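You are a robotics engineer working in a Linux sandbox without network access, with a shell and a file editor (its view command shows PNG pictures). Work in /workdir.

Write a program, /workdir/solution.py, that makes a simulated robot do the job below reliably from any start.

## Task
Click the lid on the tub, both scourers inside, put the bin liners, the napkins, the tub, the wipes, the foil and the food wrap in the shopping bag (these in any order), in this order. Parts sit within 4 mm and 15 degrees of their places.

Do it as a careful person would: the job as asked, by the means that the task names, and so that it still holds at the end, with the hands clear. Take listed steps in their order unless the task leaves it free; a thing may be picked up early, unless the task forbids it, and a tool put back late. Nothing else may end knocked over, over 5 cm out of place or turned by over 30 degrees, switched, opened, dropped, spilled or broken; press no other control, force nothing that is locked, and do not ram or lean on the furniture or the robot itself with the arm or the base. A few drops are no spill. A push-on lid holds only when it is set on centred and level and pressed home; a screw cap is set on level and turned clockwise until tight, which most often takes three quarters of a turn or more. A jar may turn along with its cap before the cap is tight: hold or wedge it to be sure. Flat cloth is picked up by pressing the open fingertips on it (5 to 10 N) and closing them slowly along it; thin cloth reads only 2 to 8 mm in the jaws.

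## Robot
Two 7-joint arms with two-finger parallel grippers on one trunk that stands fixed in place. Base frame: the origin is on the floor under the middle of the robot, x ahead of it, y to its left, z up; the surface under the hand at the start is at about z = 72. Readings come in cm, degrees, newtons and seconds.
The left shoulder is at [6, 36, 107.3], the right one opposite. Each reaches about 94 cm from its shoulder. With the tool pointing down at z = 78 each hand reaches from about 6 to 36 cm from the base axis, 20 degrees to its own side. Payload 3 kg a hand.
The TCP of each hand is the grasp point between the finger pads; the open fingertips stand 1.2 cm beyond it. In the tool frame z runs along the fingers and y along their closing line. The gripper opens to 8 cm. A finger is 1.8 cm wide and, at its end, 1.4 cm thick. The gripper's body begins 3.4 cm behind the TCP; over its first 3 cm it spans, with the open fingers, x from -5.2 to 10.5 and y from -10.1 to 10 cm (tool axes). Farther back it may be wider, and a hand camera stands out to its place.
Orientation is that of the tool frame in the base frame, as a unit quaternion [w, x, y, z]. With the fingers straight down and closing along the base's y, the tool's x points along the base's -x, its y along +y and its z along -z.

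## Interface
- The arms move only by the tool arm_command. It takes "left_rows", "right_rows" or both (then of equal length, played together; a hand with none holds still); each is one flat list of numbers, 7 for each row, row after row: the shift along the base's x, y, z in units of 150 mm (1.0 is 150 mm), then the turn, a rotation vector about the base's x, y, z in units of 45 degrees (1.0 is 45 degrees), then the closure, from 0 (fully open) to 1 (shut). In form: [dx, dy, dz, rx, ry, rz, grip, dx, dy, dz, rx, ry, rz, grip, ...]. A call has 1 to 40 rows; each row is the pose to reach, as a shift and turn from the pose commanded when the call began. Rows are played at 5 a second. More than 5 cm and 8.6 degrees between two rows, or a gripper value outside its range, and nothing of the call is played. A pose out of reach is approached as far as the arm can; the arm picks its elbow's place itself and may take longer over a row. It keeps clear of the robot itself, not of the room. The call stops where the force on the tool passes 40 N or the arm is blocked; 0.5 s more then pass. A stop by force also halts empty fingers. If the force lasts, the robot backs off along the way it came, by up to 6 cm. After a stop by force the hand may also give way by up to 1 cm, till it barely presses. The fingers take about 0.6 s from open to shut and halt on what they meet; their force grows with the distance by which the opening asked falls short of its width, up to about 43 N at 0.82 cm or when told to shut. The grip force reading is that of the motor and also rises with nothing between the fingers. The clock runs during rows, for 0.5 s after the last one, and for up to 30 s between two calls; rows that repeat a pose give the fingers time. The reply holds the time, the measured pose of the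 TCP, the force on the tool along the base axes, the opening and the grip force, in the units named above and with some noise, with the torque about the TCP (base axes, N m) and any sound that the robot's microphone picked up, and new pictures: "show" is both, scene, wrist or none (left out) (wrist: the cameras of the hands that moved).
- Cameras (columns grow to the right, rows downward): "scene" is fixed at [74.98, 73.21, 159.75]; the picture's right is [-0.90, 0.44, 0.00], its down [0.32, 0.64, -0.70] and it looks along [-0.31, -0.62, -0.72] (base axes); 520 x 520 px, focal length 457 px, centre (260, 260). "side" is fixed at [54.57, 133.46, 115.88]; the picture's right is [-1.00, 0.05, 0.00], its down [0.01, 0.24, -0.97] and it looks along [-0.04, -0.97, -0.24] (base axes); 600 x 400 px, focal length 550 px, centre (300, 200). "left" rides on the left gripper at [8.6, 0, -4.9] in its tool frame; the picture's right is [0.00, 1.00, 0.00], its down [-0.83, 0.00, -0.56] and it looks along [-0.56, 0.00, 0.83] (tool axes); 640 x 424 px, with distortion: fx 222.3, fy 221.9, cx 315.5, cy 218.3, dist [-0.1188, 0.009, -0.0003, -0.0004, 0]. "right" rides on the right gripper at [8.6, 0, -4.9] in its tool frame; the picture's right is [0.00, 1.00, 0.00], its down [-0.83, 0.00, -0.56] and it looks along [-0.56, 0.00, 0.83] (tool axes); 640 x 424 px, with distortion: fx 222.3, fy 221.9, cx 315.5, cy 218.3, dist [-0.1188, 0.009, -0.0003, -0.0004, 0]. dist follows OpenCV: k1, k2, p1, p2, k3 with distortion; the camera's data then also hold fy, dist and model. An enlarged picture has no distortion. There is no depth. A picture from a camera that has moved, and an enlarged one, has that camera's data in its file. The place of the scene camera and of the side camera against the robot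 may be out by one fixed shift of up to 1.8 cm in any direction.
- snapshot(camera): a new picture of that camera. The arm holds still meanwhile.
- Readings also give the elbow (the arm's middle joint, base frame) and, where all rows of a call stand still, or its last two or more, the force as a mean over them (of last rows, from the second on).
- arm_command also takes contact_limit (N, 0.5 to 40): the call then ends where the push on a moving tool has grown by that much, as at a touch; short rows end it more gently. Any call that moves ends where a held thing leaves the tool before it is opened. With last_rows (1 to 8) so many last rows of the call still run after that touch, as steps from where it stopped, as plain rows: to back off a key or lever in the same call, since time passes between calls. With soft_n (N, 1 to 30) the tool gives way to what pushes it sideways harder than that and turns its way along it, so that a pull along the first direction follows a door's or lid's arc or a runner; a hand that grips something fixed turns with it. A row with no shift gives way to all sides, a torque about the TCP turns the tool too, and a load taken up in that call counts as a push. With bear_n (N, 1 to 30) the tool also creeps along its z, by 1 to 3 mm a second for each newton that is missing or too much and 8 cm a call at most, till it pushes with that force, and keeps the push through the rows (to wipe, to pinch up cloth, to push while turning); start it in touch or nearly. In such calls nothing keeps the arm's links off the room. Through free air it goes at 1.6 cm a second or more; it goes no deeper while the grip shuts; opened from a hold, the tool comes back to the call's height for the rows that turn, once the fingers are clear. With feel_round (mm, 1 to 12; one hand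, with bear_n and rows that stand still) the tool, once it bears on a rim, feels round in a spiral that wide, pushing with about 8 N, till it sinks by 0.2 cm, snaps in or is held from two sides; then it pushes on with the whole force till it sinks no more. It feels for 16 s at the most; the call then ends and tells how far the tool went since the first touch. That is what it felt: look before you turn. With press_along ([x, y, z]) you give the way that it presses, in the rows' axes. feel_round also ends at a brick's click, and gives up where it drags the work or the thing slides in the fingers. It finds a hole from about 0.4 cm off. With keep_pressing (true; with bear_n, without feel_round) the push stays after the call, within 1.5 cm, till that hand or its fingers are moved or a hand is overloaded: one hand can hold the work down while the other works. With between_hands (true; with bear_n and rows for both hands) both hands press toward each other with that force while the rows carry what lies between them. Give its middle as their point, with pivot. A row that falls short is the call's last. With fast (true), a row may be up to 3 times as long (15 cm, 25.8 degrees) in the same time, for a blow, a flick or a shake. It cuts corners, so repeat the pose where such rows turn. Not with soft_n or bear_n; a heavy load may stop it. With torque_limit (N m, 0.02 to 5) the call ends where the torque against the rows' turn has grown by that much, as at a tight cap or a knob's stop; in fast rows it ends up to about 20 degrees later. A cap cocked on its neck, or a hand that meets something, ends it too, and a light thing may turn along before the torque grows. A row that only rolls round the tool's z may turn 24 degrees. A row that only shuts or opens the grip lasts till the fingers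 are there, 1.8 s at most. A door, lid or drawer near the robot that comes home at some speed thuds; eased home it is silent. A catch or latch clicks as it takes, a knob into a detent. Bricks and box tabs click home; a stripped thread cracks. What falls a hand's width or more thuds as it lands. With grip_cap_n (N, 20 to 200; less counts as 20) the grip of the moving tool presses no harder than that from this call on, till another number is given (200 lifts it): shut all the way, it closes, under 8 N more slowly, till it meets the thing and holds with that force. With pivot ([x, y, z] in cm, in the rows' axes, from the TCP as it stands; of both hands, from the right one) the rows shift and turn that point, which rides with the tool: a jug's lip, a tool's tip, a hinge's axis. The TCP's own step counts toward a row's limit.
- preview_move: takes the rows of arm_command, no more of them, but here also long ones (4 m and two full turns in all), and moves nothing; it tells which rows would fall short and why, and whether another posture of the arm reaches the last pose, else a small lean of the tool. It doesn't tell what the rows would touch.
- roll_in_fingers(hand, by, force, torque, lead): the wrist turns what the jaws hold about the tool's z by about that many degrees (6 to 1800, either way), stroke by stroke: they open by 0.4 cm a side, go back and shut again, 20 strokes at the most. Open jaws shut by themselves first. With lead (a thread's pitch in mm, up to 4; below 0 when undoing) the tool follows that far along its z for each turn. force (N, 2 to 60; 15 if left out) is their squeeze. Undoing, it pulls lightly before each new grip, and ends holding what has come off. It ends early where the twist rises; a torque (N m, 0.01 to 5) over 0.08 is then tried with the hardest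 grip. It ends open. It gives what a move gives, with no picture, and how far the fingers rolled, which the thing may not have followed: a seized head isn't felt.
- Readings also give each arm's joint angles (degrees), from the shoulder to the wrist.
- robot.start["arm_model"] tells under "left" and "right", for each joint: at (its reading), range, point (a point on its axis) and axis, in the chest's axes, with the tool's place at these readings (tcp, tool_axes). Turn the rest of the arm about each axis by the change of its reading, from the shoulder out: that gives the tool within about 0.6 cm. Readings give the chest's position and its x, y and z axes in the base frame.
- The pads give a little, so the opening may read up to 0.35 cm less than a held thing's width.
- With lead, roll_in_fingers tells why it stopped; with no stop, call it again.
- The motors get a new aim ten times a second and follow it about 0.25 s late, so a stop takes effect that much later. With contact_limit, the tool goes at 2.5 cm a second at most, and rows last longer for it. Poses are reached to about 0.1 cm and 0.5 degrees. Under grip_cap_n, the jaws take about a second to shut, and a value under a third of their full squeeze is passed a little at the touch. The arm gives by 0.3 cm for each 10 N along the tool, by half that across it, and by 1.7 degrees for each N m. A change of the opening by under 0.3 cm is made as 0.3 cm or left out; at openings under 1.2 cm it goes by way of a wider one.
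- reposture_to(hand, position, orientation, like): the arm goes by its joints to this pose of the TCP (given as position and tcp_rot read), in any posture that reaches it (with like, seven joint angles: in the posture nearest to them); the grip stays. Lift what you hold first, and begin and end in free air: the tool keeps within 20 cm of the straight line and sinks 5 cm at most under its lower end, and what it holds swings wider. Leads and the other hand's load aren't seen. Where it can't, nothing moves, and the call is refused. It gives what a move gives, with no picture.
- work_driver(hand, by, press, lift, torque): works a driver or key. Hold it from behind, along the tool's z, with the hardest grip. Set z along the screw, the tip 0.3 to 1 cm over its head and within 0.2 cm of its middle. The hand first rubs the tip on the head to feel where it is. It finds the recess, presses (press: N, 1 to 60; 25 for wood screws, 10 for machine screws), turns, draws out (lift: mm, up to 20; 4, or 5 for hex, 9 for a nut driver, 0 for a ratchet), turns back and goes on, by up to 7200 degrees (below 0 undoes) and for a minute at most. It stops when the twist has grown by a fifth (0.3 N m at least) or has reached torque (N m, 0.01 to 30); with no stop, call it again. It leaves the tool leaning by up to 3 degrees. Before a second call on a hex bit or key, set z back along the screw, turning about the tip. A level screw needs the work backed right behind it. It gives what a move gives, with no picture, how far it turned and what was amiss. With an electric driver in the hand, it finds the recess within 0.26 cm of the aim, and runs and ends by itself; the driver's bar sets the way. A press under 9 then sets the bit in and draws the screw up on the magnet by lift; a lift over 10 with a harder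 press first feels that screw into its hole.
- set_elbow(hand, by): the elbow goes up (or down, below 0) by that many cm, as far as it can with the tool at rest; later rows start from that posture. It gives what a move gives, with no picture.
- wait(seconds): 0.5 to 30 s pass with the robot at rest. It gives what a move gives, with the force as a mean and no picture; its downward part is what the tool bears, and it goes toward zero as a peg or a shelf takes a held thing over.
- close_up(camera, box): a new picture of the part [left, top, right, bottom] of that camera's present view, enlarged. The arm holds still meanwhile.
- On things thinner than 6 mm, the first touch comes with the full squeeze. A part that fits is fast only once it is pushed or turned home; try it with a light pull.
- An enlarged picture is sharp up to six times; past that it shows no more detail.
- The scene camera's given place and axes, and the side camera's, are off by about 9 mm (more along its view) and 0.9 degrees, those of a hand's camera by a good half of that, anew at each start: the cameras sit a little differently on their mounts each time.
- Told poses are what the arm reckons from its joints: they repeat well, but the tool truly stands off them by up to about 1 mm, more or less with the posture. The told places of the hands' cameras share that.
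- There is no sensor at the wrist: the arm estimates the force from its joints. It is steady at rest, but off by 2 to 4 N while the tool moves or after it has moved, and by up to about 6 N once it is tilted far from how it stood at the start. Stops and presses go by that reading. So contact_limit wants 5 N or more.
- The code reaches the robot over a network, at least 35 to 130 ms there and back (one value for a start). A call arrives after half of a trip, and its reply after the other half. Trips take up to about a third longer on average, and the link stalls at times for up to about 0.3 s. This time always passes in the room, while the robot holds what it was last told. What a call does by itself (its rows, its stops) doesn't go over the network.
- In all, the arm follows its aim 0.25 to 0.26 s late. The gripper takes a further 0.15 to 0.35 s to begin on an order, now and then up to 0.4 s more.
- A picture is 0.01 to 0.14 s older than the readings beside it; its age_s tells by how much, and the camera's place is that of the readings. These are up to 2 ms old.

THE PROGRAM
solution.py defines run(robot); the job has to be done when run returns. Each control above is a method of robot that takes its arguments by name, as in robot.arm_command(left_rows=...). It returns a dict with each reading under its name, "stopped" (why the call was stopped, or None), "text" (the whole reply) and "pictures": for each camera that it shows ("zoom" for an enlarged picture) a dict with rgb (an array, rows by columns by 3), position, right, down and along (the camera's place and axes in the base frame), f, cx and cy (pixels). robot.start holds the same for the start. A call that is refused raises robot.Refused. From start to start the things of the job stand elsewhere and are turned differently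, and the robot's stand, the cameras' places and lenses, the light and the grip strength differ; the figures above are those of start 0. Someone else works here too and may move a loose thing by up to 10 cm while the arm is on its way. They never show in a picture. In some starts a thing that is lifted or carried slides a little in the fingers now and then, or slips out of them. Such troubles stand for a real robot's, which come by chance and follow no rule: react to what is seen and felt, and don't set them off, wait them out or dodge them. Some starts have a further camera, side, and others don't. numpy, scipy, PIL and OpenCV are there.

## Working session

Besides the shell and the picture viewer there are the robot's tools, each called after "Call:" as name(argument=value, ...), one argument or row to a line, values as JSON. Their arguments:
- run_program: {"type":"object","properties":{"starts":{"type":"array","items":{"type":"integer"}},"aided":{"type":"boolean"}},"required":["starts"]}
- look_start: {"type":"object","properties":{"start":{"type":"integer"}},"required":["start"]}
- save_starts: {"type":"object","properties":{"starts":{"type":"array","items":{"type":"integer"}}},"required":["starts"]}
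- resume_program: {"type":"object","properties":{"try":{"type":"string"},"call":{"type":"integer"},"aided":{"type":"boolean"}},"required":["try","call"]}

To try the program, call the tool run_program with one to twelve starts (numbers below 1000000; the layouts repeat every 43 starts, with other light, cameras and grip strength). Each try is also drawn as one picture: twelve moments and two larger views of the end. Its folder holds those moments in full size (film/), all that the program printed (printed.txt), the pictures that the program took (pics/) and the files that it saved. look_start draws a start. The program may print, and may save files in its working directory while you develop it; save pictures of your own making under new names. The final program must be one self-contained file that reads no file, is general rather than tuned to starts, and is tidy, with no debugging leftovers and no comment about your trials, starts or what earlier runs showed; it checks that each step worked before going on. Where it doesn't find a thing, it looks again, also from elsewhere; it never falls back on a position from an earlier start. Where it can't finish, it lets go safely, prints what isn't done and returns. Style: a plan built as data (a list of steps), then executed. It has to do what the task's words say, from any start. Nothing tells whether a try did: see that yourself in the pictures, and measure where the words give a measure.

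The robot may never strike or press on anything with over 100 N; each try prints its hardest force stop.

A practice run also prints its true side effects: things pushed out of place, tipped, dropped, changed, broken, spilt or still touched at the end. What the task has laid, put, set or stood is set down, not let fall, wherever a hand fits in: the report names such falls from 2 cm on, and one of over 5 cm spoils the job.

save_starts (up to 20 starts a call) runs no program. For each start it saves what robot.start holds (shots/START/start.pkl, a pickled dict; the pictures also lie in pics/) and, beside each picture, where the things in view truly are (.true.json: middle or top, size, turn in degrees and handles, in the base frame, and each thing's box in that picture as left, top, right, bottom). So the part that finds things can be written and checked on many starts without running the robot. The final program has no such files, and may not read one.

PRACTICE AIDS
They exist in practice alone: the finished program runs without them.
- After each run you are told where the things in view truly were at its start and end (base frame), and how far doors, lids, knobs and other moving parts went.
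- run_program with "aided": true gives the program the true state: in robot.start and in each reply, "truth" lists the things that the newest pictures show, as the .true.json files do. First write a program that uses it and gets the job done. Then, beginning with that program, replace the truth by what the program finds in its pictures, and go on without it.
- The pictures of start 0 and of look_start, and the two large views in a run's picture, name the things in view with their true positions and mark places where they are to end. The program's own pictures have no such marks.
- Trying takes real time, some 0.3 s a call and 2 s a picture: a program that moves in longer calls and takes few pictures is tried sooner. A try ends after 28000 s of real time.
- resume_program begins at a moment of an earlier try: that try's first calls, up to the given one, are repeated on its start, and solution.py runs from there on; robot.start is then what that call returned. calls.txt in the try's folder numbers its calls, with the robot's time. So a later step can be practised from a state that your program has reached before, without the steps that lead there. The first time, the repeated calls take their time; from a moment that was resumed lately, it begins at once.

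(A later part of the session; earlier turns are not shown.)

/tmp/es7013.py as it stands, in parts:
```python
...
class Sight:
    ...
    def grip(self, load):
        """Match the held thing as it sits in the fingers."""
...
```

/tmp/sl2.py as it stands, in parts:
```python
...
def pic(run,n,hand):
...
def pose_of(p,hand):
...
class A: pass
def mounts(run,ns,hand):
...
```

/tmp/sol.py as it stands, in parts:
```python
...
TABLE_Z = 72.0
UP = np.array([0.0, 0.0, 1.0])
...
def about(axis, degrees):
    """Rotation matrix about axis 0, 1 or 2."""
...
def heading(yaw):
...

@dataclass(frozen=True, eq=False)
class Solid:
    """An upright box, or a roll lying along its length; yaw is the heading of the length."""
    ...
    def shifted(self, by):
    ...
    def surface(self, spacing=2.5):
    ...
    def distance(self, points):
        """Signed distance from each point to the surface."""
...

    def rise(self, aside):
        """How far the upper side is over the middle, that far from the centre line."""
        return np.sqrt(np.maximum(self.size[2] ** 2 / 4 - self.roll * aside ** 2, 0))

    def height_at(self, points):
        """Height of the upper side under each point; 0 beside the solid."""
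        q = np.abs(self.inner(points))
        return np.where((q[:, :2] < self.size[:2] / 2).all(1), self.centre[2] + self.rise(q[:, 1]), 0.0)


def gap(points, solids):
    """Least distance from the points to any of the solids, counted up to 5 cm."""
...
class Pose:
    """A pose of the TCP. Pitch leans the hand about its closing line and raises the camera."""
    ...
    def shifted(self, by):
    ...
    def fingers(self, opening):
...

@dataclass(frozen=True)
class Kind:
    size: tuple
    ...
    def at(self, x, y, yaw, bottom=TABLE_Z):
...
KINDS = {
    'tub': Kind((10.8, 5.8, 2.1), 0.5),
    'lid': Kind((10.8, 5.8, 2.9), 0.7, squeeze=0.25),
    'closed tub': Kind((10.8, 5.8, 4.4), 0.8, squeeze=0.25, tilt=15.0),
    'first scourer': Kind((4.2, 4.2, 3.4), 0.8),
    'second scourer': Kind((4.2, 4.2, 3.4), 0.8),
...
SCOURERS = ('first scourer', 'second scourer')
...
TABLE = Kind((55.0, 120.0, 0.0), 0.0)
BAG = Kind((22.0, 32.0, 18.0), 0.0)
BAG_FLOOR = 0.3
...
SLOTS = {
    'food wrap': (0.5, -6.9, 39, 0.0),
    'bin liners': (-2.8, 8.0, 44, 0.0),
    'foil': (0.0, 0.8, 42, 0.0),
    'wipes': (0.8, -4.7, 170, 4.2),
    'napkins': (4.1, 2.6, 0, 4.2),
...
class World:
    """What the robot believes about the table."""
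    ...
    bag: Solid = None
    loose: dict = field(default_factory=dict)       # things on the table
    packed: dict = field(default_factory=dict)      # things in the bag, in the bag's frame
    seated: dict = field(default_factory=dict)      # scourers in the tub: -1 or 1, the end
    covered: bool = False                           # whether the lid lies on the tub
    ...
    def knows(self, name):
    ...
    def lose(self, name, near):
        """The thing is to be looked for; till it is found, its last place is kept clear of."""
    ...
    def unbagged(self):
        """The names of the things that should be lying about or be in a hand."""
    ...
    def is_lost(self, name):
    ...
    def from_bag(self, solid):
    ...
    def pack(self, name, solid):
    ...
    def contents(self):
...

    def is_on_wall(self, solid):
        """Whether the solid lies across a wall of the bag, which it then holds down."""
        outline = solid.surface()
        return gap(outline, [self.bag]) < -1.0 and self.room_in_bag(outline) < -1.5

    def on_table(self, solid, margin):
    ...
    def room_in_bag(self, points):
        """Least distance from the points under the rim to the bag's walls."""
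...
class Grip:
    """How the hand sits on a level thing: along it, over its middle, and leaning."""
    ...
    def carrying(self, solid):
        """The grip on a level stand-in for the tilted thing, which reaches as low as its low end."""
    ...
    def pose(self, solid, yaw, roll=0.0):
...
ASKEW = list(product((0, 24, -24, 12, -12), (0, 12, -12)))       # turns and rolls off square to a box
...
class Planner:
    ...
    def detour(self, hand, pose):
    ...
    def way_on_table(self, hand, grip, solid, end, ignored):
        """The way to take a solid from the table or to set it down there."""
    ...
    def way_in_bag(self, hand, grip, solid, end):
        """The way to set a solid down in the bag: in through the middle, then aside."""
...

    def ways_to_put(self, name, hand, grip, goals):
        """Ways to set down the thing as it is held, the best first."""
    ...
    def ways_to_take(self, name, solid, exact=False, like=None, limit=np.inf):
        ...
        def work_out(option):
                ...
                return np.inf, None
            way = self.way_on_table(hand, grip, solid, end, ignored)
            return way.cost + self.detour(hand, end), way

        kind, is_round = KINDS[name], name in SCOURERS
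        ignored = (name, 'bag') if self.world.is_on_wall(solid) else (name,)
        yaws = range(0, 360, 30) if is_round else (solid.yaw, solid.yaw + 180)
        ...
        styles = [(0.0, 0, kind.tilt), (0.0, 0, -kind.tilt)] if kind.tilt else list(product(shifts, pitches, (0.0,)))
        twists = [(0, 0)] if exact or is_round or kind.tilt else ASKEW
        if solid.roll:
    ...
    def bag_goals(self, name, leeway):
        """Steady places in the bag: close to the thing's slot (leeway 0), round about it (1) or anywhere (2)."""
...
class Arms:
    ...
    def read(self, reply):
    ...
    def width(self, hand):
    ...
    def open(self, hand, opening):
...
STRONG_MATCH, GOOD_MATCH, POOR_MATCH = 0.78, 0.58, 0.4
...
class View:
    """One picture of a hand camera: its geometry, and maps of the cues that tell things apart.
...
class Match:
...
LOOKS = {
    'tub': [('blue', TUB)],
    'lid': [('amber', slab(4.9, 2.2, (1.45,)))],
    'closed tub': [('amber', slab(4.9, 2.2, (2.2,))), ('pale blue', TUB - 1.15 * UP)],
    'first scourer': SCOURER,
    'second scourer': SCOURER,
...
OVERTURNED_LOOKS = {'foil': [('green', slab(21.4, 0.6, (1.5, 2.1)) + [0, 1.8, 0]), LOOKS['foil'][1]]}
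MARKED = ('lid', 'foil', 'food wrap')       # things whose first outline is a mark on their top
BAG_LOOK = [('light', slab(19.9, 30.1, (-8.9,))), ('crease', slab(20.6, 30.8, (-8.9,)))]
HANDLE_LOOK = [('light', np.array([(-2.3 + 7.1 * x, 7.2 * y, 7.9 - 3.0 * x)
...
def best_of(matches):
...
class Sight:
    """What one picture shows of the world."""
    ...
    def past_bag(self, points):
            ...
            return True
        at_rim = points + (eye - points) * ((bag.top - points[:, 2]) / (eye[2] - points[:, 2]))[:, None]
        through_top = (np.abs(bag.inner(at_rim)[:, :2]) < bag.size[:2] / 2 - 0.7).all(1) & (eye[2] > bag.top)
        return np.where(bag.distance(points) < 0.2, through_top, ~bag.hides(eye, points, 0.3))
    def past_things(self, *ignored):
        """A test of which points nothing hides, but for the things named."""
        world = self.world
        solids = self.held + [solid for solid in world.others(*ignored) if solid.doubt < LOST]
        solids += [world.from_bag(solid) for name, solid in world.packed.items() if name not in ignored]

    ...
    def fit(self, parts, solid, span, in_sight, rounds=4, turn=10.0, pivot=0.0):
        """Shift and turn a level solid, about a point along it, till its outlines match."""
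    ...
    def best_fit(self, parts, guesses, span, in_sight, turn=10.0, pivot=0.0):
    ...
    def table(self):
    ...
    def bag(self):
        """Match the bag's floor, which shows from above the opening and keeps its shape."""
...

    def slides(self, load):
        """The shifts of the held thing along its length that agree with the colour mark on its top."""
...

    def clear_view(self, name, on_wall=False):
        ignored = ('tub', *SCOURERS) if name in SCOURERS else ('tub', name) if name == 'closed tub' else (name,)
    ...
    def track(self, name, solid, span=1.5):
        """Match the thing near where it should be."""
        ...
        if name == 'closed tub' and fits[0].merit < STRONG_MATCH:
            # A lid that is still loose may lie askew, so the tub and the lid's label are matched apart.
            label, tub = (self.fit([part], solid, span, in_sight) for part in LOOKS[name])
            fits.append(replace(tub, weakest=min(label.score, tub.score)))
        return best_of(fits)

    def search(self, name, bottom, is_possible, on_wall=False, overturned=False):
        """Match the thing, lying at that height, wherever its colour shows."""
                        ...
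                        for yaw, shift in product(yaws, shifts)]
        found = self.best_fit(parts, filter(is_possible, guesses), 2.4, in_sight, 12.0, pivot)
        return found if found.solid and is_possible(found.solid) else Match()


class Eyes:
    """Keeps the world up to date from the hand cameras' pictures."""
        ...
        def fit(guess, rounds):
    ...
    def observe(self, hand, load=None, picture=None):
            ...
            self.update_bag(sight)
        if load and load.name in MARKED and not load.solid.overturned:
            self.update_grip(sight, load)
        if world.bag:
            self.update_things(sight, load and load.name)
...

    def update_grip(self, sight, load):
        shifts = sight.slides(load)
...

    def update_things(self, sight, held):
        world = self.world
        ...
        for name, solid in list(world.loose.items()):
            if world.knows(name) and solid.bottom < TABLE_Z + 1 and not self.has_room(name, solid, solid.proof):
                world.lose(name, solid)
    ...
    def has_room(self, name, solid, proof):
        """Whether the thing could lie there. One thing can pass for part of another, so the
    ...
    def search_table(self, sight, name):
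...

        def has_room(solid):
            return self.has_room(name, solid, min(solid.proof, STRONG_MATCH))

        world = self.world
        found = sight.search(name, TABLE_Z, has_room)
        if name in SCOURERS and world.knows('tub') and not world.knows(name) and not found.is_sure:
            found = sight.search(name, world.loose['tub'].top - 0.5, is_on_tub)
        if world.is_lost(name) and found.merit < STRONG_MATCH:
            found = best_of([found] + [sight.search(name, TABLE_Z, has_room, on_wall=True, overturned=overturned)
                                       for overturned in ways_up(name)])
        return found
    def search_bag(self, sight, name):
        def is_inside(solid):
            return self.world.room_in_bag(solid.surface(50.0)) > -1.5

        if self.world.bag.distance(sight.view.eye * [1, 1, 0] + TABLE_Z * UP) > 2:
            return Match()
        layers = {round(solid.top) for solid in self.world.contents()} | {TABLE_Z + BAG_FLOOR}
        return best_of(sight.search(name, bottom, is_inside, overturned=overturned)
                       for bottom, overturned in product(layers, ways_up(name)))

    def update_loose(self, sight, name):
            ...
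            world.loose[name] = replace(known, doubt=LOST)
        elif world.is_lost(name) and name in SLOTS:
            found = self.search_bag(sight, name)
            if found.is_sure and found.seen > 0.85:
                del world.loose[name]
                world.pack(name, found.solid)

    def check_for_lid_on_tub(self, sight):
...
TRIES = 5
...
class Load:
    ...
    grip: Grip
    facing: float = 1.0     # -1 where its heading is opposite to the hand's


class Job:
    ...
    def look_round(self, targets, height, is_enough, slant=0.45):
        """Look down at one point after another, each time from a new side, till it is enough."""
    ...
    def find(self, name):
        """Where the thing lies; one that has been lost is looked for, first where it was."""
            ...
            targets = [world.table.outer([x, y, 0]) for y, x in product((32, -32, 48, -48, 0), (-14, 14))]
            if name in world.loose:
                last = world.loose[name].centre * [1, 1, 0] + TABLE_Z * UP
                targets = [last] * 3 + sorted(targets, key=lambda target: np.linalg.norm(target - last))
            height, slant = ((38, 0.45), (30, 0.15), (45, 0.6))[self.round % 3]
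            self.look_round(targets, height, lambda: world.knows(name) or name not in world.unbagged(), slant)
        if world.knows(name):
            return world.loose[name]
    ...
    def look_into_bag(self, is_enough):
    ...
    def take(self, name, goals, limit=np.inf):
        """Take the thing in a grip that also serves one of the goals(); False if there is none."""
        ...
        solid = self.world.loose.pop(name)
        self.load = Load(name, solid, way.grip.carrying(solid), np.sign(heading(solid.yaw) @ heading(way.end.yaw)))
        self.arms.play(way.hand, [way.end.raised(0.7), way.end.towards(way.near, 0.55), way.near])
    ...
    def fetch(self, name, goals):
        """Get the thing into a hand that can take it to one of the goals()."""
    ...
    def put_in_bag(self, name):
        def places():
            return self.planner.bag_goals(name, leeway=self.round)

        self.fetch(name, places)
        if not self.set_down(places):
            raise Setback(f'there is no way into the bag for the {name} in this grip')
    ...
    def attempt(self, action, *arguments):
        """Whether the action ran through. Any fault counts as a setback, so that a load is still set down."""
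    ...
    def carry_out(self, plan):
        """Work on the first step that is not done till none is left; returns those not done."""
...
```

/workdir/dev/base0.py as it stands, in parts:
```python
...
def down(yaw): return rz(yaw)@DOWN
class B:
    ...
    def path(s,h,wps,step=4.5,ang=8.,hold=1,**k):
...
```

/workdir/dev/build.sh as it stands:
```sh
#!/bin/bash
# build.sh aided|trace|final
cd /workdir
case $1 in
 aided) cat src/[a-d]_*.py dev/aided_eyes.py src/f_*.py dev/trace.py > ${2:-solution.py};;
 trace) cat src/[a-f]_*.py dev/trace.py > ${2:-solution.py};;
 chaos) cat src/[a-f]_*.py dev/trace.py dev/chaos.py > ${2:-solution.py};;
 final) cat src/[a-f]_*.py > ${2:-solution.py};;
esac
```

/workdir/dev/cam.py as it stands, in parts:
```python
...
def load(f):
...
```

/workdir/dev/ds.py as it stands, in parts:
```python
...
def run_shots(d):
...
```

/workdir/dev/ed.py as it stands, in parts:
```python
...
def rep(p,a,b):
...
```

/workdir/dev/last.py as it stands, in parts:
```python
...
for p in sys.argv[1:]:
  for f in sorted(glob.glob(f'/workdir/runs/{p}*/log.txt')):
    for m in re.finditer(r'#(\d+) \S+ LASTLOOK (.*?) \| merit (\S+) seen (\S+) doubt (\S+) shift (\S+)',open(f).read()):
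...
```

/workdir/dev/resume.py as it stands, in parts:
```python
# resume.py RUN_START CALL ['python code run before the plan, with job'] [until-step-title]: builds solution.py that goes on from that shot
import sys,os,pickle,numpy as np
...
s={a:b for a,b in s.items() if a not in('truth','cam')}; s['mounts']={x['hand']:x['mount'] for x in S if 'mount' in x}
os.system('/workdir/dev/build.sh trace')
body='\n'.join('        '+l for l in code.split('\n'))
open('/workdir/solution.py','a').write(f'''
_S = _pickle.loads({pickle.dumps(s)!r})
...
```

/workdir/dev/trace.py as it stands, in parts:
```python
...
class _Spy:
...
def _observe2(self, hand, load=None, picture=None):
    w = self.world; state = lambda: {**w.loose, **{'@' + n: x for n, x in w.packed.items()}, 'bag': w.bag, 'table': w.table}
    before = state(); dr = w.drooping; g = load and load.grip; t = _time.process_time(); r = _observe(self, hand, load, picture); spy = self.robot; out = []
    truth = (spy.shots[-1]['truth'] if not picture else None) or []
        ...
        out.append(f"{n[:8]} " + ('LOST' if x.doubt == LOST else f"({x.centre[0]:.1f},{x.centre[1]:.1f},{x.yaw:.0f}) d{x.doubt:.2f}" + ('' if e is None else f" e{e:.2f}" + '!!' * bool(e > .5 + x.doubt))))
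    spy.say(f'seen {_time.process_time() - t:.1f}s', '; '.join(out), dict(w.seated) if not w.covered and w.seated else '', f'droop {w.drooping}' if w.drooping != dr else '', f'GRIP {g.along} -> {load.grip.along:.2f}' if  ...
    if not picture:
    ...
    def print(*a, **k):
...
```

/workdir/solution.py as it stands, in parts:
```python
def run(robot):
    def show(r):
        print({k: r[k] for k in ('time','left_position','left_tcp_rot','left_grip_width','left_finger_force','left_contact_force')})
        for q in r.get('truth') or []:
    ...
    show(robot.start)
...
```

View /tmp/a.png

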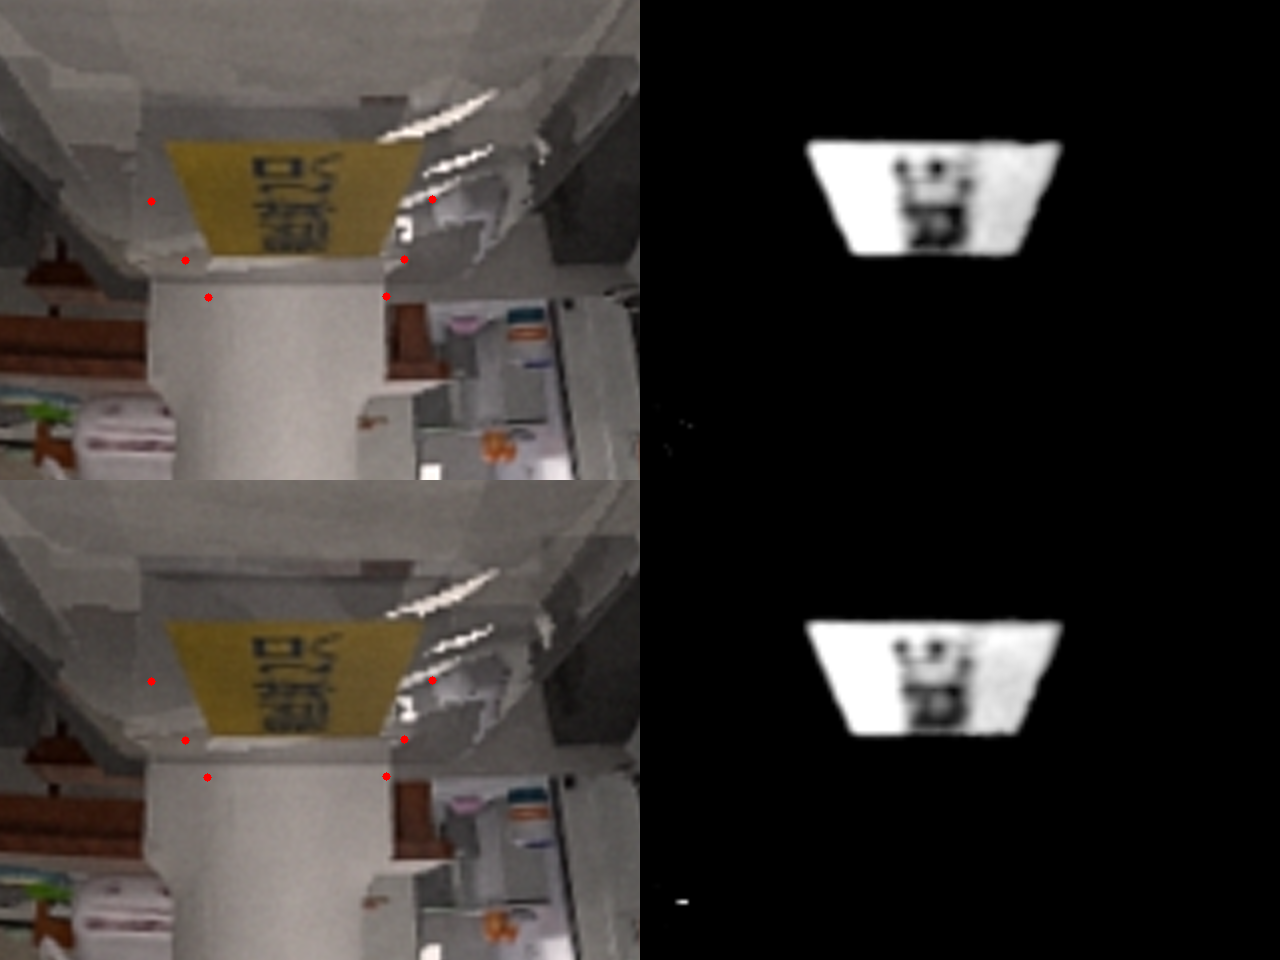

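```bash
cd /workdir; cat dev/shots.py dev/ds.py | head -70; grep -H "GRIP" runs/0[5-8]*/log.txt | sed 's/runs\///; s/\/log.txt//' | sed -E 's/seen.*GRIP/GRIP/' | head -40
```

```text
NOVIS=1
exec(open('/workdir/dev/vis.py').read())
import sys
d=sys.argv[1]; L=[]
for k in sys.argv[2:]:
    s=shot(d,k); im=pic(s)['rgb'][...,::-1].copy(); im=(np.clip(im/np.percentile(im,99),0,1)**.8*255).astype(np.uint8); cv2.putText(im,k,(3,14),0,.5,(0,255,255),1); L.append(im)
while len(L)%2: L.append(L[0]*0)
cv2.imwrite('/tmp/a.png',np.vstack([np.hstack(L[i:i+2]) for i in range(0,len(L),2)]))
# dataset of wrist pictures with truth
import glob,pickle,json,os,cv2,numpy as np,sys
sys.path.insert(0,'/workdir/dev')
from truths import truth
def run_shots(d):
    S=pickle.load(open(d+'/shots.pkl','rb')); F=[f for f in sorted(glob.glob(d+'/pics/*.png')) if '/000_' not in f]
    F.sort(key=lambda f:int(os.path.basename(f).split('_')[0]))
    for s,f in zip(S,F): s['file']=f; s['start']=int(d.split('start')[-1]); s['run']=d
    return S[:len(F)]
def pic(s):
    return dict(s['cam'],rgb=cv2.imread(s['file'])[...,::-1].copy())
def start(n): return pickle.load(open(f'/workdir/shots/{n}/start.pkl','rb'))
054_start60:#187 t=290.2 GRIP 1.2 -> 0.00
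061_start92:#131 t=165.3 GRIP 1.2 -> 0.00
068_start111:#162 t=207.3 GRIP 1.2 -> 3.70
068_start99:#178 t=248.2 GRIP 0.0 -> 1.10
073_start34567:#192 t=265.4 GRIP 0.0 -> 1.20
075_start90123:#208 t=271.8 GRIP 0.0 -> 1.30
079_start90123:#192 t=256.0 GRIP 0.0 -> 1.00
084_start256:#187 t=260.9 GRIP 1.2 -> 0.10
```

```bash
cd /workdir; cat > /tmp/ih.py <<'EOF'
import sys; sys.path.insert(0,'/tmp'); sys.path.insert(0,'/workdir/dev')
from sol import *
import glob,os,pickle
from ds import run_shots,pic
KEY={'lid':'tub lid','closed tub':'tub'}
rows=[]
for d in sorted(glob.glob('/workdir/runs/0[5-8]*')):
    if not os.path.exists(d+'/shots.pkl') or '_S = ' in open(d+'/solution.py').read(): continue
    try: S=run_shots(d)
    except Exception as e: continue
    for s in S:
        if s['load'] and s['truth'] and 'mount' in s and s['load'][0] in ('lid','foil','food wrap','wipes','napkins','bin liners'):
            n=s['load'][0]; q=[q for q in s['truth'] if q['name']==KEY.get(n,n)]
            if not q: continue
            q=q[0]; pose=Pose(**s['pose']); g=Grip(**s['load'][1])
            off=(pose.at-np.array(q['centre']))@about(2,pose.yaw)@about(0,pose.roll)
            rows.append((os.path.basename(d),s['n'],n,g,off,q.get('tilt'),s,q))
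pickle.dump([(a,b,c,dict(vars(g)),o,t,s,q) for a,b,c,g,o,t,s,q in rows],open('/tmp/ih.pkl','wb'))
for n in ('lid','foil','food wrap','wipes','napkins','bin liners'):
    R=[r for r in rows if r[2]==n]; e=np.array([(r[4][0]-r[3].along,r[4][2]-r[3].rise,r[5] or 0) for r in R])
    print(n,len(R),'median',np.median(e,0).round(2),'sd',e.std(0).round(2))
    for r,x in zip(R,e):
        if abs(x[0])>.45 or abs(x[1]-np.median(e[:,1]))>.25 or x[2]>6: print('    ',r[0],r[1],x.round(2),r[3].along,r[3].pitch)
EOF
OMP_NUM_THREADS=1 python3 /tmp/ih.py | cut -c1-120 | head -150
```

```text
lid 121 median [0.01 0.01 0.  ] sd [0.15 0.13 2.79]
     052_start69 126 [-0.01  0.35  0.  ] 0.0 0.0
     061_start89 122 [ 0.37 -1.01 22.  ] -1.2 0.0
     061_start92 131 [ 0.24 -0.55 14.  ] 1.2 0.0
     061_start95 90 [ 0.42  0.08 11.  ] 1.2 0.0
     069_start115 91 [ 0.78 -0.04  0.  ] 1.2 50.0
     084_start224 93 [ 6.2e-01 -1.0e-02  1.2e+01] 1.2 0.0
foil 99 median [0.02 0.01 0.  ] sd [0.18 0.08 0.66]
     053_start52 253 [0.55 0.29 5.  ] -1.2 28.0
     069_start138 259 [0.82 0.5  2.  ] -3.0 34.0
food wrap 97 median [ 0.04  0.03 10.  ] sd [0.19 0.18 4.08]
     052_start24 171 [ 0.13 -0.07 18.  ] 0.0 15.0
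     052_start26 184 [-0.03 -0.02 19.  ] 0.0 15.0
     052_start67 174 [-0.18 -0.11 10.  ] 0.0 15.0
     052_start69 194 [ 0.11  0.06 20.  ] 0.0 15.0
     053_start43 146 [ 0.17  0.03 10.  ] 0.0 15.0
     053_start44 159 [ 0.08  0.05 20.  ] 0.0 15.0
     053_start45 148 [ 0.02  0.01 10.  ] 0.0 15.0
     053_start46 151 [ 0.13  0.06 11.  ] 0.0 15.0
     053_start47 148 [ 0.16 -0.04 10.  ] 1.2 0.0
     053_start48 184 [-0.15 -0.01 10.  ] 0.0 15.0
     053_start49 152 [-0.01  0.21 10.  ] 0.0 15.0
     053_start50 150 [ 0.14  0.06 10.  ] 0.0 15.0
     053_start51 190 [ 0.01  0.02 10.  ] 0.0 15.0
     053_start52 186 [ 0.06  0.01 10.  ] 0.0 15.0
     053_start53 185 [ 0.07  0.04 10.  ] 0.0 15.0
     053_start54 165 [ 0.14  0.07 10.  ] 0.0 15.0
     054_start55 171 [ 0.03  0.08 20.  ] 0.0 15.0
     054_start56 171 [ 0.02  0.04 10.  ] 0.0 15.0
     054_start57 225 [0.02 0.39 9.  ] 0.0 15.0
     054_start58 150 [-0.12 -0.   10.  ] 0.0 15.0
     054_start59 153 [ 0.03  0.38 10.  ] 0.0 15.0
     054_start60 187 [-0.24  0.02 10.  ] 1.2 0.0
     054_start61 144 [-0.03  0.07 10.  ] 0.0 15.0
     054_start62 152 [ 0.03  0.03 10.  ] 0.0 15.0
     054_start64 178 [ 0.21 -0.   20.  ] 0.0 0.0
     054_start65 151 [ 0.11 -0.01 10.  ] 0.0 15.0
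     054_start66 161 [ 0.31  0.   10.  ] 0.0 15.0
     061_start87 182 [ 1.e-02 -8.e-02  2.e+01] 0.0 15.0
     061_start88 148 [ 0.01  0.02 10.  ] 0.0 15.0
     061_start90 148 [ 0.05 -0.04 10.  ] 1.2 0.0
     061_start91 184 [ 0.01  0.03 10.  ] 0.0 15.0
     061_start92 211 [-0.05 -0.12 10.  ] 0.0 15.0
     061_start94 158 [-0.06  0.08 10.  ] 0.0 15.0
     061_start95 209 [ 0.05 -0.02 10.  ] 0.0 15.0
     063_start100 244 [ 0.13  0.1  10.  ] 0.0 15.0
     063_start101 147 [-0.07  0.03 10.  ] 0.0 15.0
     063_start102 153 [-0.09  0.64 10.  ] 0.0 15.0
     063_start103 187 [-0.05  0.02 10.  ] 1.2 0.0
     063_start104 153 [-0.01  0.09 10.  ] 0.0 15.0
     063_start105 155 [-0.13 -0.04 10.  ] 0.0 15.0
     063_start106 175 [-0.05  0.3   8.  ] 0.0 15.0
     063_start107 183 [ 0.04 -0.11 20.  ] 0.0 15.0
     063_start96 181 [-0.   -0.04 10.  ] 0.0 15.0
     063_start97 165 [-0.2   0.04 10.  ] 0.0 15.0
     063_start98 177 [ 0.26  0.09 20.  ] 0.0 15.0
     063_start99 171 [ 0.32 -0.02 10.  ] 0.0 15.0
     068_start108 160 [-0.03  0.08 10.  ] 0.0 15.0
     068_start109 172 [ 0.1  -0.01  9.  ] 0.0 15.0
     068_start110 199 [ 6.e-02 -1.e-02  2.e+01] 0.0 15.0
     068_start111 162 [-0.06 -0.03 10.  ] 1.2 0.0
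     068_start112 184 [ 0.07  0.02 20.  ] 0.0 15.0
     068_start113 194 [ 0.07 -0.1  10.  ] 0.0 15.0
     068_start96 211 [-0.01  0.03 10.  ] 0.0 15.0
     068_start99 178 [ 0.21  0.51 10.  ] 0.0 15.0
     068_start99 181 [-0.86  0.48 20.  ] 1.1000000000000316 15.0
     069_start114 157 [ 0.14  0.01 10.  ] 0.0 15.0
     069_start129 153 [-0.05  0.01 10.  ] 0.0 15.0
     069_start130 163 [ 0.12  0.03 17.  ] 0.0 15.0
     069_start131 154 [-0.25  0.   10.  ] 0.0 15.0
     069_start132 197 [ 0.05 -0.02 10.  ] 0.0 15.0
     069_start133 153 [-0.04  0.03 10.  ] 1.2 0.0
     069_start134 187 [-0.16  0.08 10.  ] 0.0 15.0
     069_start135 153 [ 0.    0.09 10.  ] 0.0 15.0
     069_start136 152 [ 0.21 -0.03 10.  ] 0.0 15.0
     069_start137 160 [ 0.26  0.03 10.  ] 0.0 15.0
     069_start138 186 [ 0.29  0.29 10.  ] 0.0 15.0
     070_start132 155 [ 0.41  0.07 10.  ] 0.0 15.0
     070_start141 188 [-0.07  0.03 20.  ] 0.0 15.0
     070_start142 176 [ 0.16 -0.02 10.  ] 0.0 15.0
     070_start143 254 [-0.13  0.03  9.  ] 0.0 15.0
     070_start144 152 [ 0.24 -0.02 20.  ] 0.0 15.0
     070_start147 156 [-0.11 -0.05 10.  ] 0.0 15.0
     073_start34567 192 [ 0.19  0.32 10.  ] 0.0 15.0
     073_start34567 195 [-1.04  0.88 20.  ] 1.2000000000000313 15.0
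     073_start38 206 [-0.14  0.06 10.  ] 0.0 15.0
     073_start90123 205 [-0.02  0.05 10.  ] 0.0 15.0
     075_start34567 194 [ 0.2  -0.03 10.  ] 0.0 15.0
     075_start81 192 [ 0.1   0.13 10.  ] 0.0 15.0
     075_start90123 208 [ 0.05  0.71 10.  ] 0.0 15.0
     079_start124 192 [ 0.13  0.04 10.  ] 0.0 15.0
     079_start34567 220 [ 0.3 -0.  10. ] 0.0 15.0
     079_start90123 192 [ 0.09  0.65 10.  ] 0.0 15.0
     084_start219 149 [-0.04  0.04 10.  ] 1.2 0.0
     084_start224 193 [ 0.02  0.05 10.  ] 0.0 15.0
     084_start229 248 [ 0.04  0.03 10.  ] 0.0 15.0
     084_start231 158 [-0.05 -0.03  9.  ] 0.0 15.0
     084_start232 189 [-0.    0.06 10.  ] 1.2 0.0
     084_start238 172 [-0.03  0.01 10.  ] 0.0 15.0
     084_start239 157 [ 0.19 -0.05 20.  ] 0.0 15.0
     084_start242 194 [-0.02 -0.11 20.  ] 0.0 15.0
     084_start245 187 [ 0.11  0.03 10.  ] 0.0 15.0
     084_start248 165 [ 0.23  0.03 10.  ] 0.0 15.0
     084_start250 166 [ 0.27  0.05 10.  ] 0.0 15.0
     084_start256 187 [ 0.16  0.38 10.  ] 1.2 0.0
wipes 100 median [-0.03  0.16  0.  ] sd [0.17 0.11 0.  ]
     061_start92 700 [-1.02 -0.29  0.  ] 0.0 0.0
     061_start92 703 [-0.95 -0.34  0.  ] 0.0 0.0
     063_start106 281 [0.03 0.43 0.  ] 0.0 0.0
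     068_start113 323 [-0.04  0.43  0.  ] 0.0 0.0
     070_start147 265 [-0.01  0.44  0.  ] 0.0 0.0
     084_start232 294 [-0.03  0.43  0.  ] 0.0 0.0
     084_start238 281 [0.08 0.43 0.  ] 0.0 0.0
napkins 121 median [-0.01  0.14  0.  ] sd [0.15 0.12 0.  ]
     054_start55 319 [0.17 0.47 0.  ] -3.0 15.0
     054_start58 314 [0.04 0.45 0.  ] -3.0 0.0
     054_start58 317 [0.13 0.56 0.  ] -3.0 0.0
     054_start65 318 [-0.03  0.6   0.  ] 3.0 15.0
     068_start108 307 [-0.07  0.52  0.  ] 3.0 15.0
     069_start131 336 [0.26 0.42 0.  ] -3.0 0.0
     073_start12345 299 [-0.08  0.53  0.  ] 3.0 -15.0
     084_start250 361 [-0.1   0.44  0.  ] 3.0 15.0
bin liners 99 median [-5.e-02  1.e-02  9.e+01] sd [0.11 0.14 0.49]
     052_start24 206 [-0.12 -0.09 89.  ] 0.0 0.0
     052_start26 219 [6.e-02 1.e-02 9.e+01] 0.0 0.0
     052_start67 209 [ 4.e-02 -7.e-02  9.e+01] 0.0 0.0
     052_start69 229 [ 0.1   0.31 90.  ] 0.0 0.0
     053_start43 181 [ 1.2e-01 -1.0e-02  9.0e+01] 0.0 0.0
     053_start44 193 [1.3e-01 3.0e-02 9.0e+01] 0.0 0.0
     053_start45 183 [ 0.27  0.21 89.  ] 1.2 40.0
     053_start45 207 [-5.e-02  4.e-02  9.e+01] 0.0 0.0
     053_start46 186 [-1.3e-01 -1.0e-02  9.0e+01] 0.0 0.0
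     053_start47 183 [-2.e-02 -9.e-02  9.e+01] 0.0 0.0
     053_start48 218 [-0.11 -0.   90.  ] 0.0 0.0
     053_start49 187 [2.e-02 9.e-01 9.e+01] 0.0 0.0
     053_start50 185 [-1.4e-01  3.0e-02  9.0e+01] 0.0 0.0
     053_start51 225 [-6.0e-02 -2.8e-01  9.0e+01] 0.0 0.0
     053_start52 220 [-6.e-02  3.e-02  9.e+01] 0.0 0.0
     053_start53 219 [-3.e-02  8.e-02  9.e+01] 0.0 0.0
     053_start54 200 [-1.2e-01  8.0e-02  8.9e+01] -1.2 0.0
     054_start55 206 [-2.e-02 -8.e-02  9.e+01] 0.0 0.0
     054_start56 206 [-1.e-02  3.e-02  9.e+01] 0.0 0.0
     054_start57 260 [-3.e-02 -3.e-02  9.e+01] 0.0 0.0
     054_start58 185 [-1.0e-01 -2.0e-02  8.9e+01] 0.0 0.0
     054_start59 196 [ 1.e-01 -1.e-02  9.e+01] 1.2 40.0
     054_start59 229 [-7.e-02 -4.e-02  9.e+01] 0.0 0.0
     054_start60 221 [-1.e-01  5.e-02  9.e+01] 0.0 0.0
     054_start61 179 [6.e-02 4.e-02 9.e+01] 0.0 0.0
     054_start62 187 [-6.0e-02  2.0e-02  9.1e+01] 0.0 0.0
     054_start63 210 [-5.0e-02  3.2e-01  9.0e+01] 0.0 0.0
```

```bash
cd /workdir; cat dev/ed.py; cat > /tmp/p1.py <<'EOF'
exec(open('/workdir/dev/ed.py').read())
import re
# in-hand estimator out
s=open(E).read()
a=s.index("    def slides(self, load):"); b=s.index("    def clear_view(self")
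s=s[:a]+s[b:]
a=s.index("    def update_grip(self"); b=s.index("    def update_things(self")
s=s[:a]+s[b:]
open(E,'w').write(s)
rep(E,"""        if load and load.name in MARKED and not load.solid.overturned:
            self.update_grip(sight, load)
""","")
rep(E,"""MARKED = ('lid', 'foil', 'food wrap')       # things whose first outline is a mark on their top
""","")
rep(J,"""    facing: float = 1.0     # -1 where its heading is opposite to the hand's
""","")
rep(J,"""@dataclass
class Load:""","""@dataclass(frozen=True)
class Load:""")
rep(J,"way.grip.carrying(solid), np.sign(heading(solid.yaw) @ heading(way.end.yaw)))","way.grip.carrying(solid))")
rep(G,'''    def rise(self, aside):
        """How far the upper side is over the middle, that far from the centre line."""
        return np.sqrt(np.maximum(self.size[2] ** 2 / 4 - self.roll * aside ** 2, 0))

''','')
rep(G,"""        return np.where((q[:, :2] < self.size[:2] / 2).all(1), self.centre[2] + self.rise(q[:, 1]), 0.0)
""","""        rise = np.sqrt(np.maximum(self.size[2] ** 2 / 4 - self.roll * q[:, 1] ** 2, 0))
        return np.where((q[:, :2] < self.size[:2] / 2).all(1), self.centre[2] + rise, 0.0)
""")
# askew lid
rep(E,"""            # A lid that is still loose may lie askew, so the tub and the lid's label are matched apart.
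            label, tub = (self.fit([part], solid, span, in_sight) for part in LOOKS[name])
            fits.append(replace(tub, weakest=min(label.score, tub.score)))
""","""            # A loose lid may lie askew: its label and the tub are matched apart, and the jaws aim between them.
            label, tub = (self.fit([part], solid, span, in_sight) for part in LOOKS[name])
            midway = tub.solid.shifted((label.solid.centre - tub.solid.centre) / 2)
            fits.append(replace(tub, weakest=min(label.score, tub.score), solid=midway))
""")
rep(E,"""        found = self.best_fit(parts, filter(is_possible, guesses), 2.4, in_sight, 12.0, pivot)
""","""        found = self.best_fit(parts, filter(is_possible, guesses), 2.4, in_sight, 12.0, pivot)
        if name == 'closed tub' and found.solid and found.merit < STRONG_MATCH:
            found = self.track(name, found.solid, 2.0)
""")
# fallen into the bag
rep(W,"""    def is_on_wall(self, solid):
        \"\"\"Whether the solid lies across a wall of the bag, which it then holds down.\"\"\"
        outline = solid.surface()
        return gap(outline, [self.bag]) < -1.0 and self.room_in_bag(outline) < -1.5
""","""    def is_in_bag(self, solid):
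        return self.room_in_bag(solid.surface(50.0)) > -1.5

    def is_on_wall(self, solid):
        \"\"\"Whether the solid lies across a wall of the bag, which it then holds down.\"\"\"
        return gap(solid.surface(), [self.bag]) < -1.0 and not self.is_in_bag(solid)
""")
rep(W,"""    loose: dict = field(default_factory=dict)       # things on the table
    packed: dict = field(default_factory=dict)      # things in the bag, in the bag's frame
""","""    loose: dict = field(default_factory=dict)       # things on the table, or fallen into the bag
    packed: dict = field(default_factory=dict)      # things put in the bag, in the bag's frame
""")
rep(P,"""    def ways_to_put(self""","""    def way_to_fallen(self, hand, grip, solid, end):
        \"\"\"The way to take a solid in the bag: like setting it down, but from higher and with wider jaws.\"\"\"
        way = self.way_in_bag(hand, grip, solid, end)
        slack = np.clip(gap(end.fingers(solid.size[1]), self.world.contents()), 0.7, 2.0)
        return replace(way, hover=way.hover.shifted(4.0 * UP), near=way.near.shifted(1.5 * UP),
                       opening=solid.size[1] + slack)

    def ways_to_put(self""")
rep(P,"""            way = self.way_on_table(hand, grip, solid, end, ignored)
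            return way.cost + self.detour(hand, end), way

        kind, is_round = KINDS[name], name in SCOURERS
""","""            if is_fallen:
                way = self.way_to_fallen(hand, grip, solid, end)
            else:
                way = self.way_on_table(hand, grip, solid, end, ignored)
            return way.cost + self.detour(hand, end), way

        kind, is_round, is_fallen = KINDS[name], name in SCOURERS, self.world.is_in_bag(solid)
""")
rep(P,"twists = [(0, 0)] if exact or is_round or kind.tilt else ASKEW","twists = [(0, 0)] if exact or is_round or is_fallen or kind.tilt else ASKEW")
rep(E,"""        at_rim = points + (eye - points) * ((bag.top - points[:, 2]) / (eye[2] - points[:, 2]))[:, None]
""","""        if bag.distance(eye) < 0:
            return bag.distance(points) < 0.2
        at_rim = points + (eye - points) * ((bag.top - points[:, 2]) / (eye[2] - points[:, 2]))[:, None]
""")
rep(E,"if world.knows(name) and solid.bottom < TABLE_Z + 1 and not","if world.knows(name) and solid.bottom < TABLE_Z + 0.1 and not")
rep(E,"""        def is_inside(solid):
            return self.world.room_in_bag(solid.surface(50.0)) > -1.5

        if self.world.bag.distance(sight.view.eye * [1, 1, 0] + TABLE_Z * UP) > 2:
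            return Match()
        layers = {round(solid.top) for solid in self.world.contents()} | {TABLE_Z + BAG_FLOOR}
        return best_of(sight.search(name, bottom, is_inside, overturned=overturned)
""","""        def has_room(solid):
            return world.is_in_bag(solid) and gap(solid.centre[None], others) > 0.5

        world = self.world
        if world.bag.distance(sight.view.eye * [1, 1, 0] + TABLE_Z * UP) > 2:
            return Match()
        others = [world.from_bag(solid) for other, solid in world.packed.items() if other != name]
        layers = [TABLE_Z + BAG_FLOOR, *{round(solid.top): solid.top for solid in others}.values()]
        return best_of(sight.search(name, bottom, has_room, overturned=overturned)
""")
rep(E,"""        elif world.is_lost(name) and name in SLOTS:
            found = self.search_bag(sight, name)
            if found.is_sure and found.seen > 0.85:
                del world.loose[name]
                world.pack(name, found.solid)
""","""        elif world.is_lost(name):
            found = self.search_bag(sight, name)
            if found.is_sure and found.seen > 0.85:
                world.loose[name] = found.solid
""")
rep(J,"""        world = self.world
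        if not world.knows(name) and not self.load:
            targets =""","""        def is_found():
            return world.knows(name) or name not in world.unbagged()

        world = self.world
        if not world.knows(name) and not self.load:
            targets =""")
rep(J,"""            if name in world.loose:
                last = world.loose[name].centre * [1, 1, 0] + TABLE_Z * UP
                targets = [last] * 3 + sorted(targets, key=lambda target: np.linalg.norm(target - last))
""","""            if name in world.loose:
                last = world.loose[name].centre * [1, 1, 0] + TABLE_Z * UP
                targets = [last] * 3 + sorted(targets, key=lambda target: np.linalg.norm(target - last))
                if world.bag.distance(last) < 3:
                    self.look_into_bag(is_found)
""")
rep(J,"self.look_round(targets, height, lambda: world.knows(name) or name not in world.unbagged(), slant)","self.look_round(targets, height, is_found, slant)")
rep(J,"""        def places():
            return self.planner.bag_goals(name, leeway=self.round)

        self.fetch(name, places)
""","""        \"\"\"Set the thing down in its place; one that has fallen into the bag is taken up again for that.\"\"\"
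        def places():
            return self.planner.bag_goals(name, leeway=self.round)

        if not self.world.is_in_bag(self.find(name)):
            self.fetch(name, places)
        elif self.round == TRIES - 1 or not self.take(name, places):
            self.world.pack(name, self.world.loose.pop(name))
            print(f'Fallen into the bag, where no hand gets at it: the {name}')
            return
""")
EOF
python3 /tmp/p1.py; sed -i "s/ g = load and load.grip;//; s/, f'GRIP {g.along} -> {load.grip.along:.2f}' if load and load.grip is not g else ''//" dev/trace.py; dev/build.sh final /tmp/sol.py; python3 -c "import sys; sys.path.insert(0,'/tmp'); import sol"; grep -n "facing\|MARKED\|\.rise(" /tmp/sol.py
```

```text
def sub(p,a,b,new):
    s=open(p).read(); i=s.index(a); j=s.index(b,i) if b else len(s); open(p,'w').write(s[:i]+new+s[j:])
def rep(p,a,b):
    s=open(p).read(); assert a in s,(p,a); open(p,'w').write(s.replace(a,b))
G,W,P,A,E,J=['/workdir/src/'+n+'.py' for n in('a_geometry','b_world','c_planner','d_arms','e_eyes','f_job')]
```

```bash
cd /workdir; cat > /tmp/t1.py <<'EOF'
exec(open('/tmp/sl2.py').read().split("if __name__")[0])
run='086_start1007'; m=mounts(run,(14,18,23),'left')
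w=World(); a=A(); a.pose={}
for n in (14,18):
    p=pic(run,n,'left'); s=Sight(View(p,pose_of(p,'left'),m),w,8.0,None); f=s.table(); print(f.merit,f.solid.centre,f.solid.yaw)
    if f.merit>.6: w.table=f.solid
w.table=w.table or TABLE.at(58,0,0); w.bag=BAG.at(48.1,1.0,0); w.covered=True
e=Eyes(None,w,a)
for n in (135,138,143,147,150,155,158,162,166,170,173):
    p=pic(run,n,'left'); s=Sight(View(p,pose_of(p,'left'),m),w,8.0,None)
    w.loose={'closed tub':KINDS['closed tub'].at(60.4,37.6,4)}
    f=s.track('closed tub',w.loose['closed tub'])
    w.lose('closed tub',w.loose['closed tub']); g=e.search_table(s,'closed tub'); t=e.search_table(s,'tub')
    sh=lambda f: f'{f.merit:.2f} {f.solid and f.solid.centre[:2].round(1)} {f.solid and round(f.solid.yaw)}'
    print(n,'track',sh(f),'| search',sh(g),'| bare',sh(t))
EOF
OMP_NUM_THREADS=1 python3 /tmp/t1.py
```

```text
0.9504399 [57.52981338  0.46153846 72.        ] -0.35047792444242143
0.8256273302435876 [57.99578971  0.48714156 72.        ] 0.034137460172963124
135 track 0.64 [59.6 38.3] 4 | search 0.37 [57.9 38.2] 183 | bare 0.54 [60.5 37.6] 4
138 track 0.63 [59.7 38.3] 5 | search 0.63 [59.7 38.3] 4 | bare 0.48 [60.5 37.7] 4
143 track 0.47 [60.1 38.3] 3 | search 0.46 [59.8 38.3] 181 | bare 0.39 [60.4 37.4] 4
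147 track 0.70 [59.3 38.8] 5 | search 0.68 [59.3 38.8] 3 | bare 0.55 [60.  38.2] 4
150 track 0.71 [59.3 38.7] 6 | search 0.69 [59.3 38.8] 184 | bare 0.56 [60.  38.2] 4
155 track 0.90 [59.2 38.6] 4 | search 0.90 [59.2 38.6] 3 | bare 0.00 None None
158 track 0.76 [59.4 38.5] 3 | search 0.75 [59.4 38.5] 182 | bare 0.49 [60.1 37.9] 4
162 track 0.72 [59.5 38.7] 5 | search 0.70 [59.5 38.7] 3 | bare 0.57 [60.2 38.1] 4
166 track 0.61 [59.8 38.8] 4 | search 0.75 [59.1 38.8] 4 | bare 0.29 [62.3 36. ] 91
170 track 0.64 [59.2 38.4] 2 | search 0.64 [59.1 38.4] 2 | bare 0.40 [59.8 37.8] 4
173 track 0.60 [59.1 38.5] 4 | search 0.61 [59.1 38.6] 3 | bare 0.00 None None
```

```bash
cd /workdir; cat > dev/resume2.py <<'EOF'
# resume2.py HAND 'python code' [until-step-title]: builds solution.py that surveys, runs the code and goes on with the plan
import sys,os
hand,code=sys.argv[1:3]; until=sys.argv[3] if len(sys.argv)>3 else None
os.system('/workdir/dev/build.sh trace')
body='\n'.join('    '+l for l in code.split('\n'))
open('/workdir/solution.py','a').write(f'''
_S = None
def _run(robot):
    job = Job(robot); w = job.world; robot.job = job; robot.step = 'resume'; arms = job.arms
    arms.working = hand = {hand!r}; arms.closure[hand] = 1 - arms.width(hand) / 8
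{body}
    plan = PLAN if not {until!r} else PLAN[:1 + [x.title for x in PLAN].index({until!r})]
    undone = job.carry_out(plan)
    job.attempt(Job.withdraw)
    print('Not done: ' + '; '.join(step.title for step in undone) if undone else 'Done.')
''')
EOF
python3 dev/resume2.py left "w.covered = True; w.seated = dict(zip(SCOURERS, (1, -1))); w.loose['closed tub'] = KINDS['closed tub'].at(60.4, 37.6, 4)
arms.leave(); arms.open(hand, 8.0); job.attempt(Job.survey)" "click the lid home"
```

```text
(no output)
```

Call:
resume_program(
  try="086_start1007",
  call=113,
  aided=true,
)

```text
start 1007: the program ran to its end; ended at 245 s after 77 calls; force stops 0; side effects: none; picture: runs/088_start1007/film.png
truly, at the start (base frame, cm): tub middle [60.7, 37.8, 73.0], turned 3.0 degrees; steel scourer middle [45.9, 40.1, 73.7], turned -108.0 degrees; steel scourer middle [46.6, 24.4, 73.7], turned 115.0 degrees; tub lid middle [68.0, 16.0, 73.4], turned -17.0 degrees; bin liners middle [48.0, 49.8, 74.6], turned -109.0 degrees; shopping bag middle [47.4, 1.0, 79.2]; napkins middle [67.0, -13.0, 74.1], turned 151.0 degrees; wipes middle [63.4, -40.2, 73.6], turned -93.0 degrees; foil middle [39.7, -31.8, 74.1], turned -84.0 degrees; food wrap middle [49.3, -26.9, 74.1], turned 7.0 degrees
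truly, at the end (base frame, cm): tub middle [59.8, 38.5, 73.0], turned 6.0 degrees; steel scourer middle [57.4, 38.5, 74.1], turned -141.0 degrees; steel scourer middle [62.1, 38.8, 74.1], turned 40.0 degrees; tub lid middle [58.9, 39.3, 75.4], turned 6.0 degrees; bin liners middle [48.0, 49.8, 74.6], turned -109.0 degrees; shopping bag middle [47.4, 1.0, 79.3]; napkins middle [67.0, -13.0, 74.1], turned 151.0 degrees; wipes middle [63.4, -40.2, 73.6], turned -93.0 degrees; foil middle [39.7, -31.8, 74.1], turned -84.0 degrees; food wrap middle [49.3, -26.9, 74.1], turned 7.0 degrees
Setback: the fingers met something over the closed tub
Setback: the fingers met something over the closed tub
Setback: the fingers met something over the closed tub
Setback: the fingers met something over the closed tub
Setback: the fingers met something over the closed tub
Not done: click the lid home
end 244.9
```

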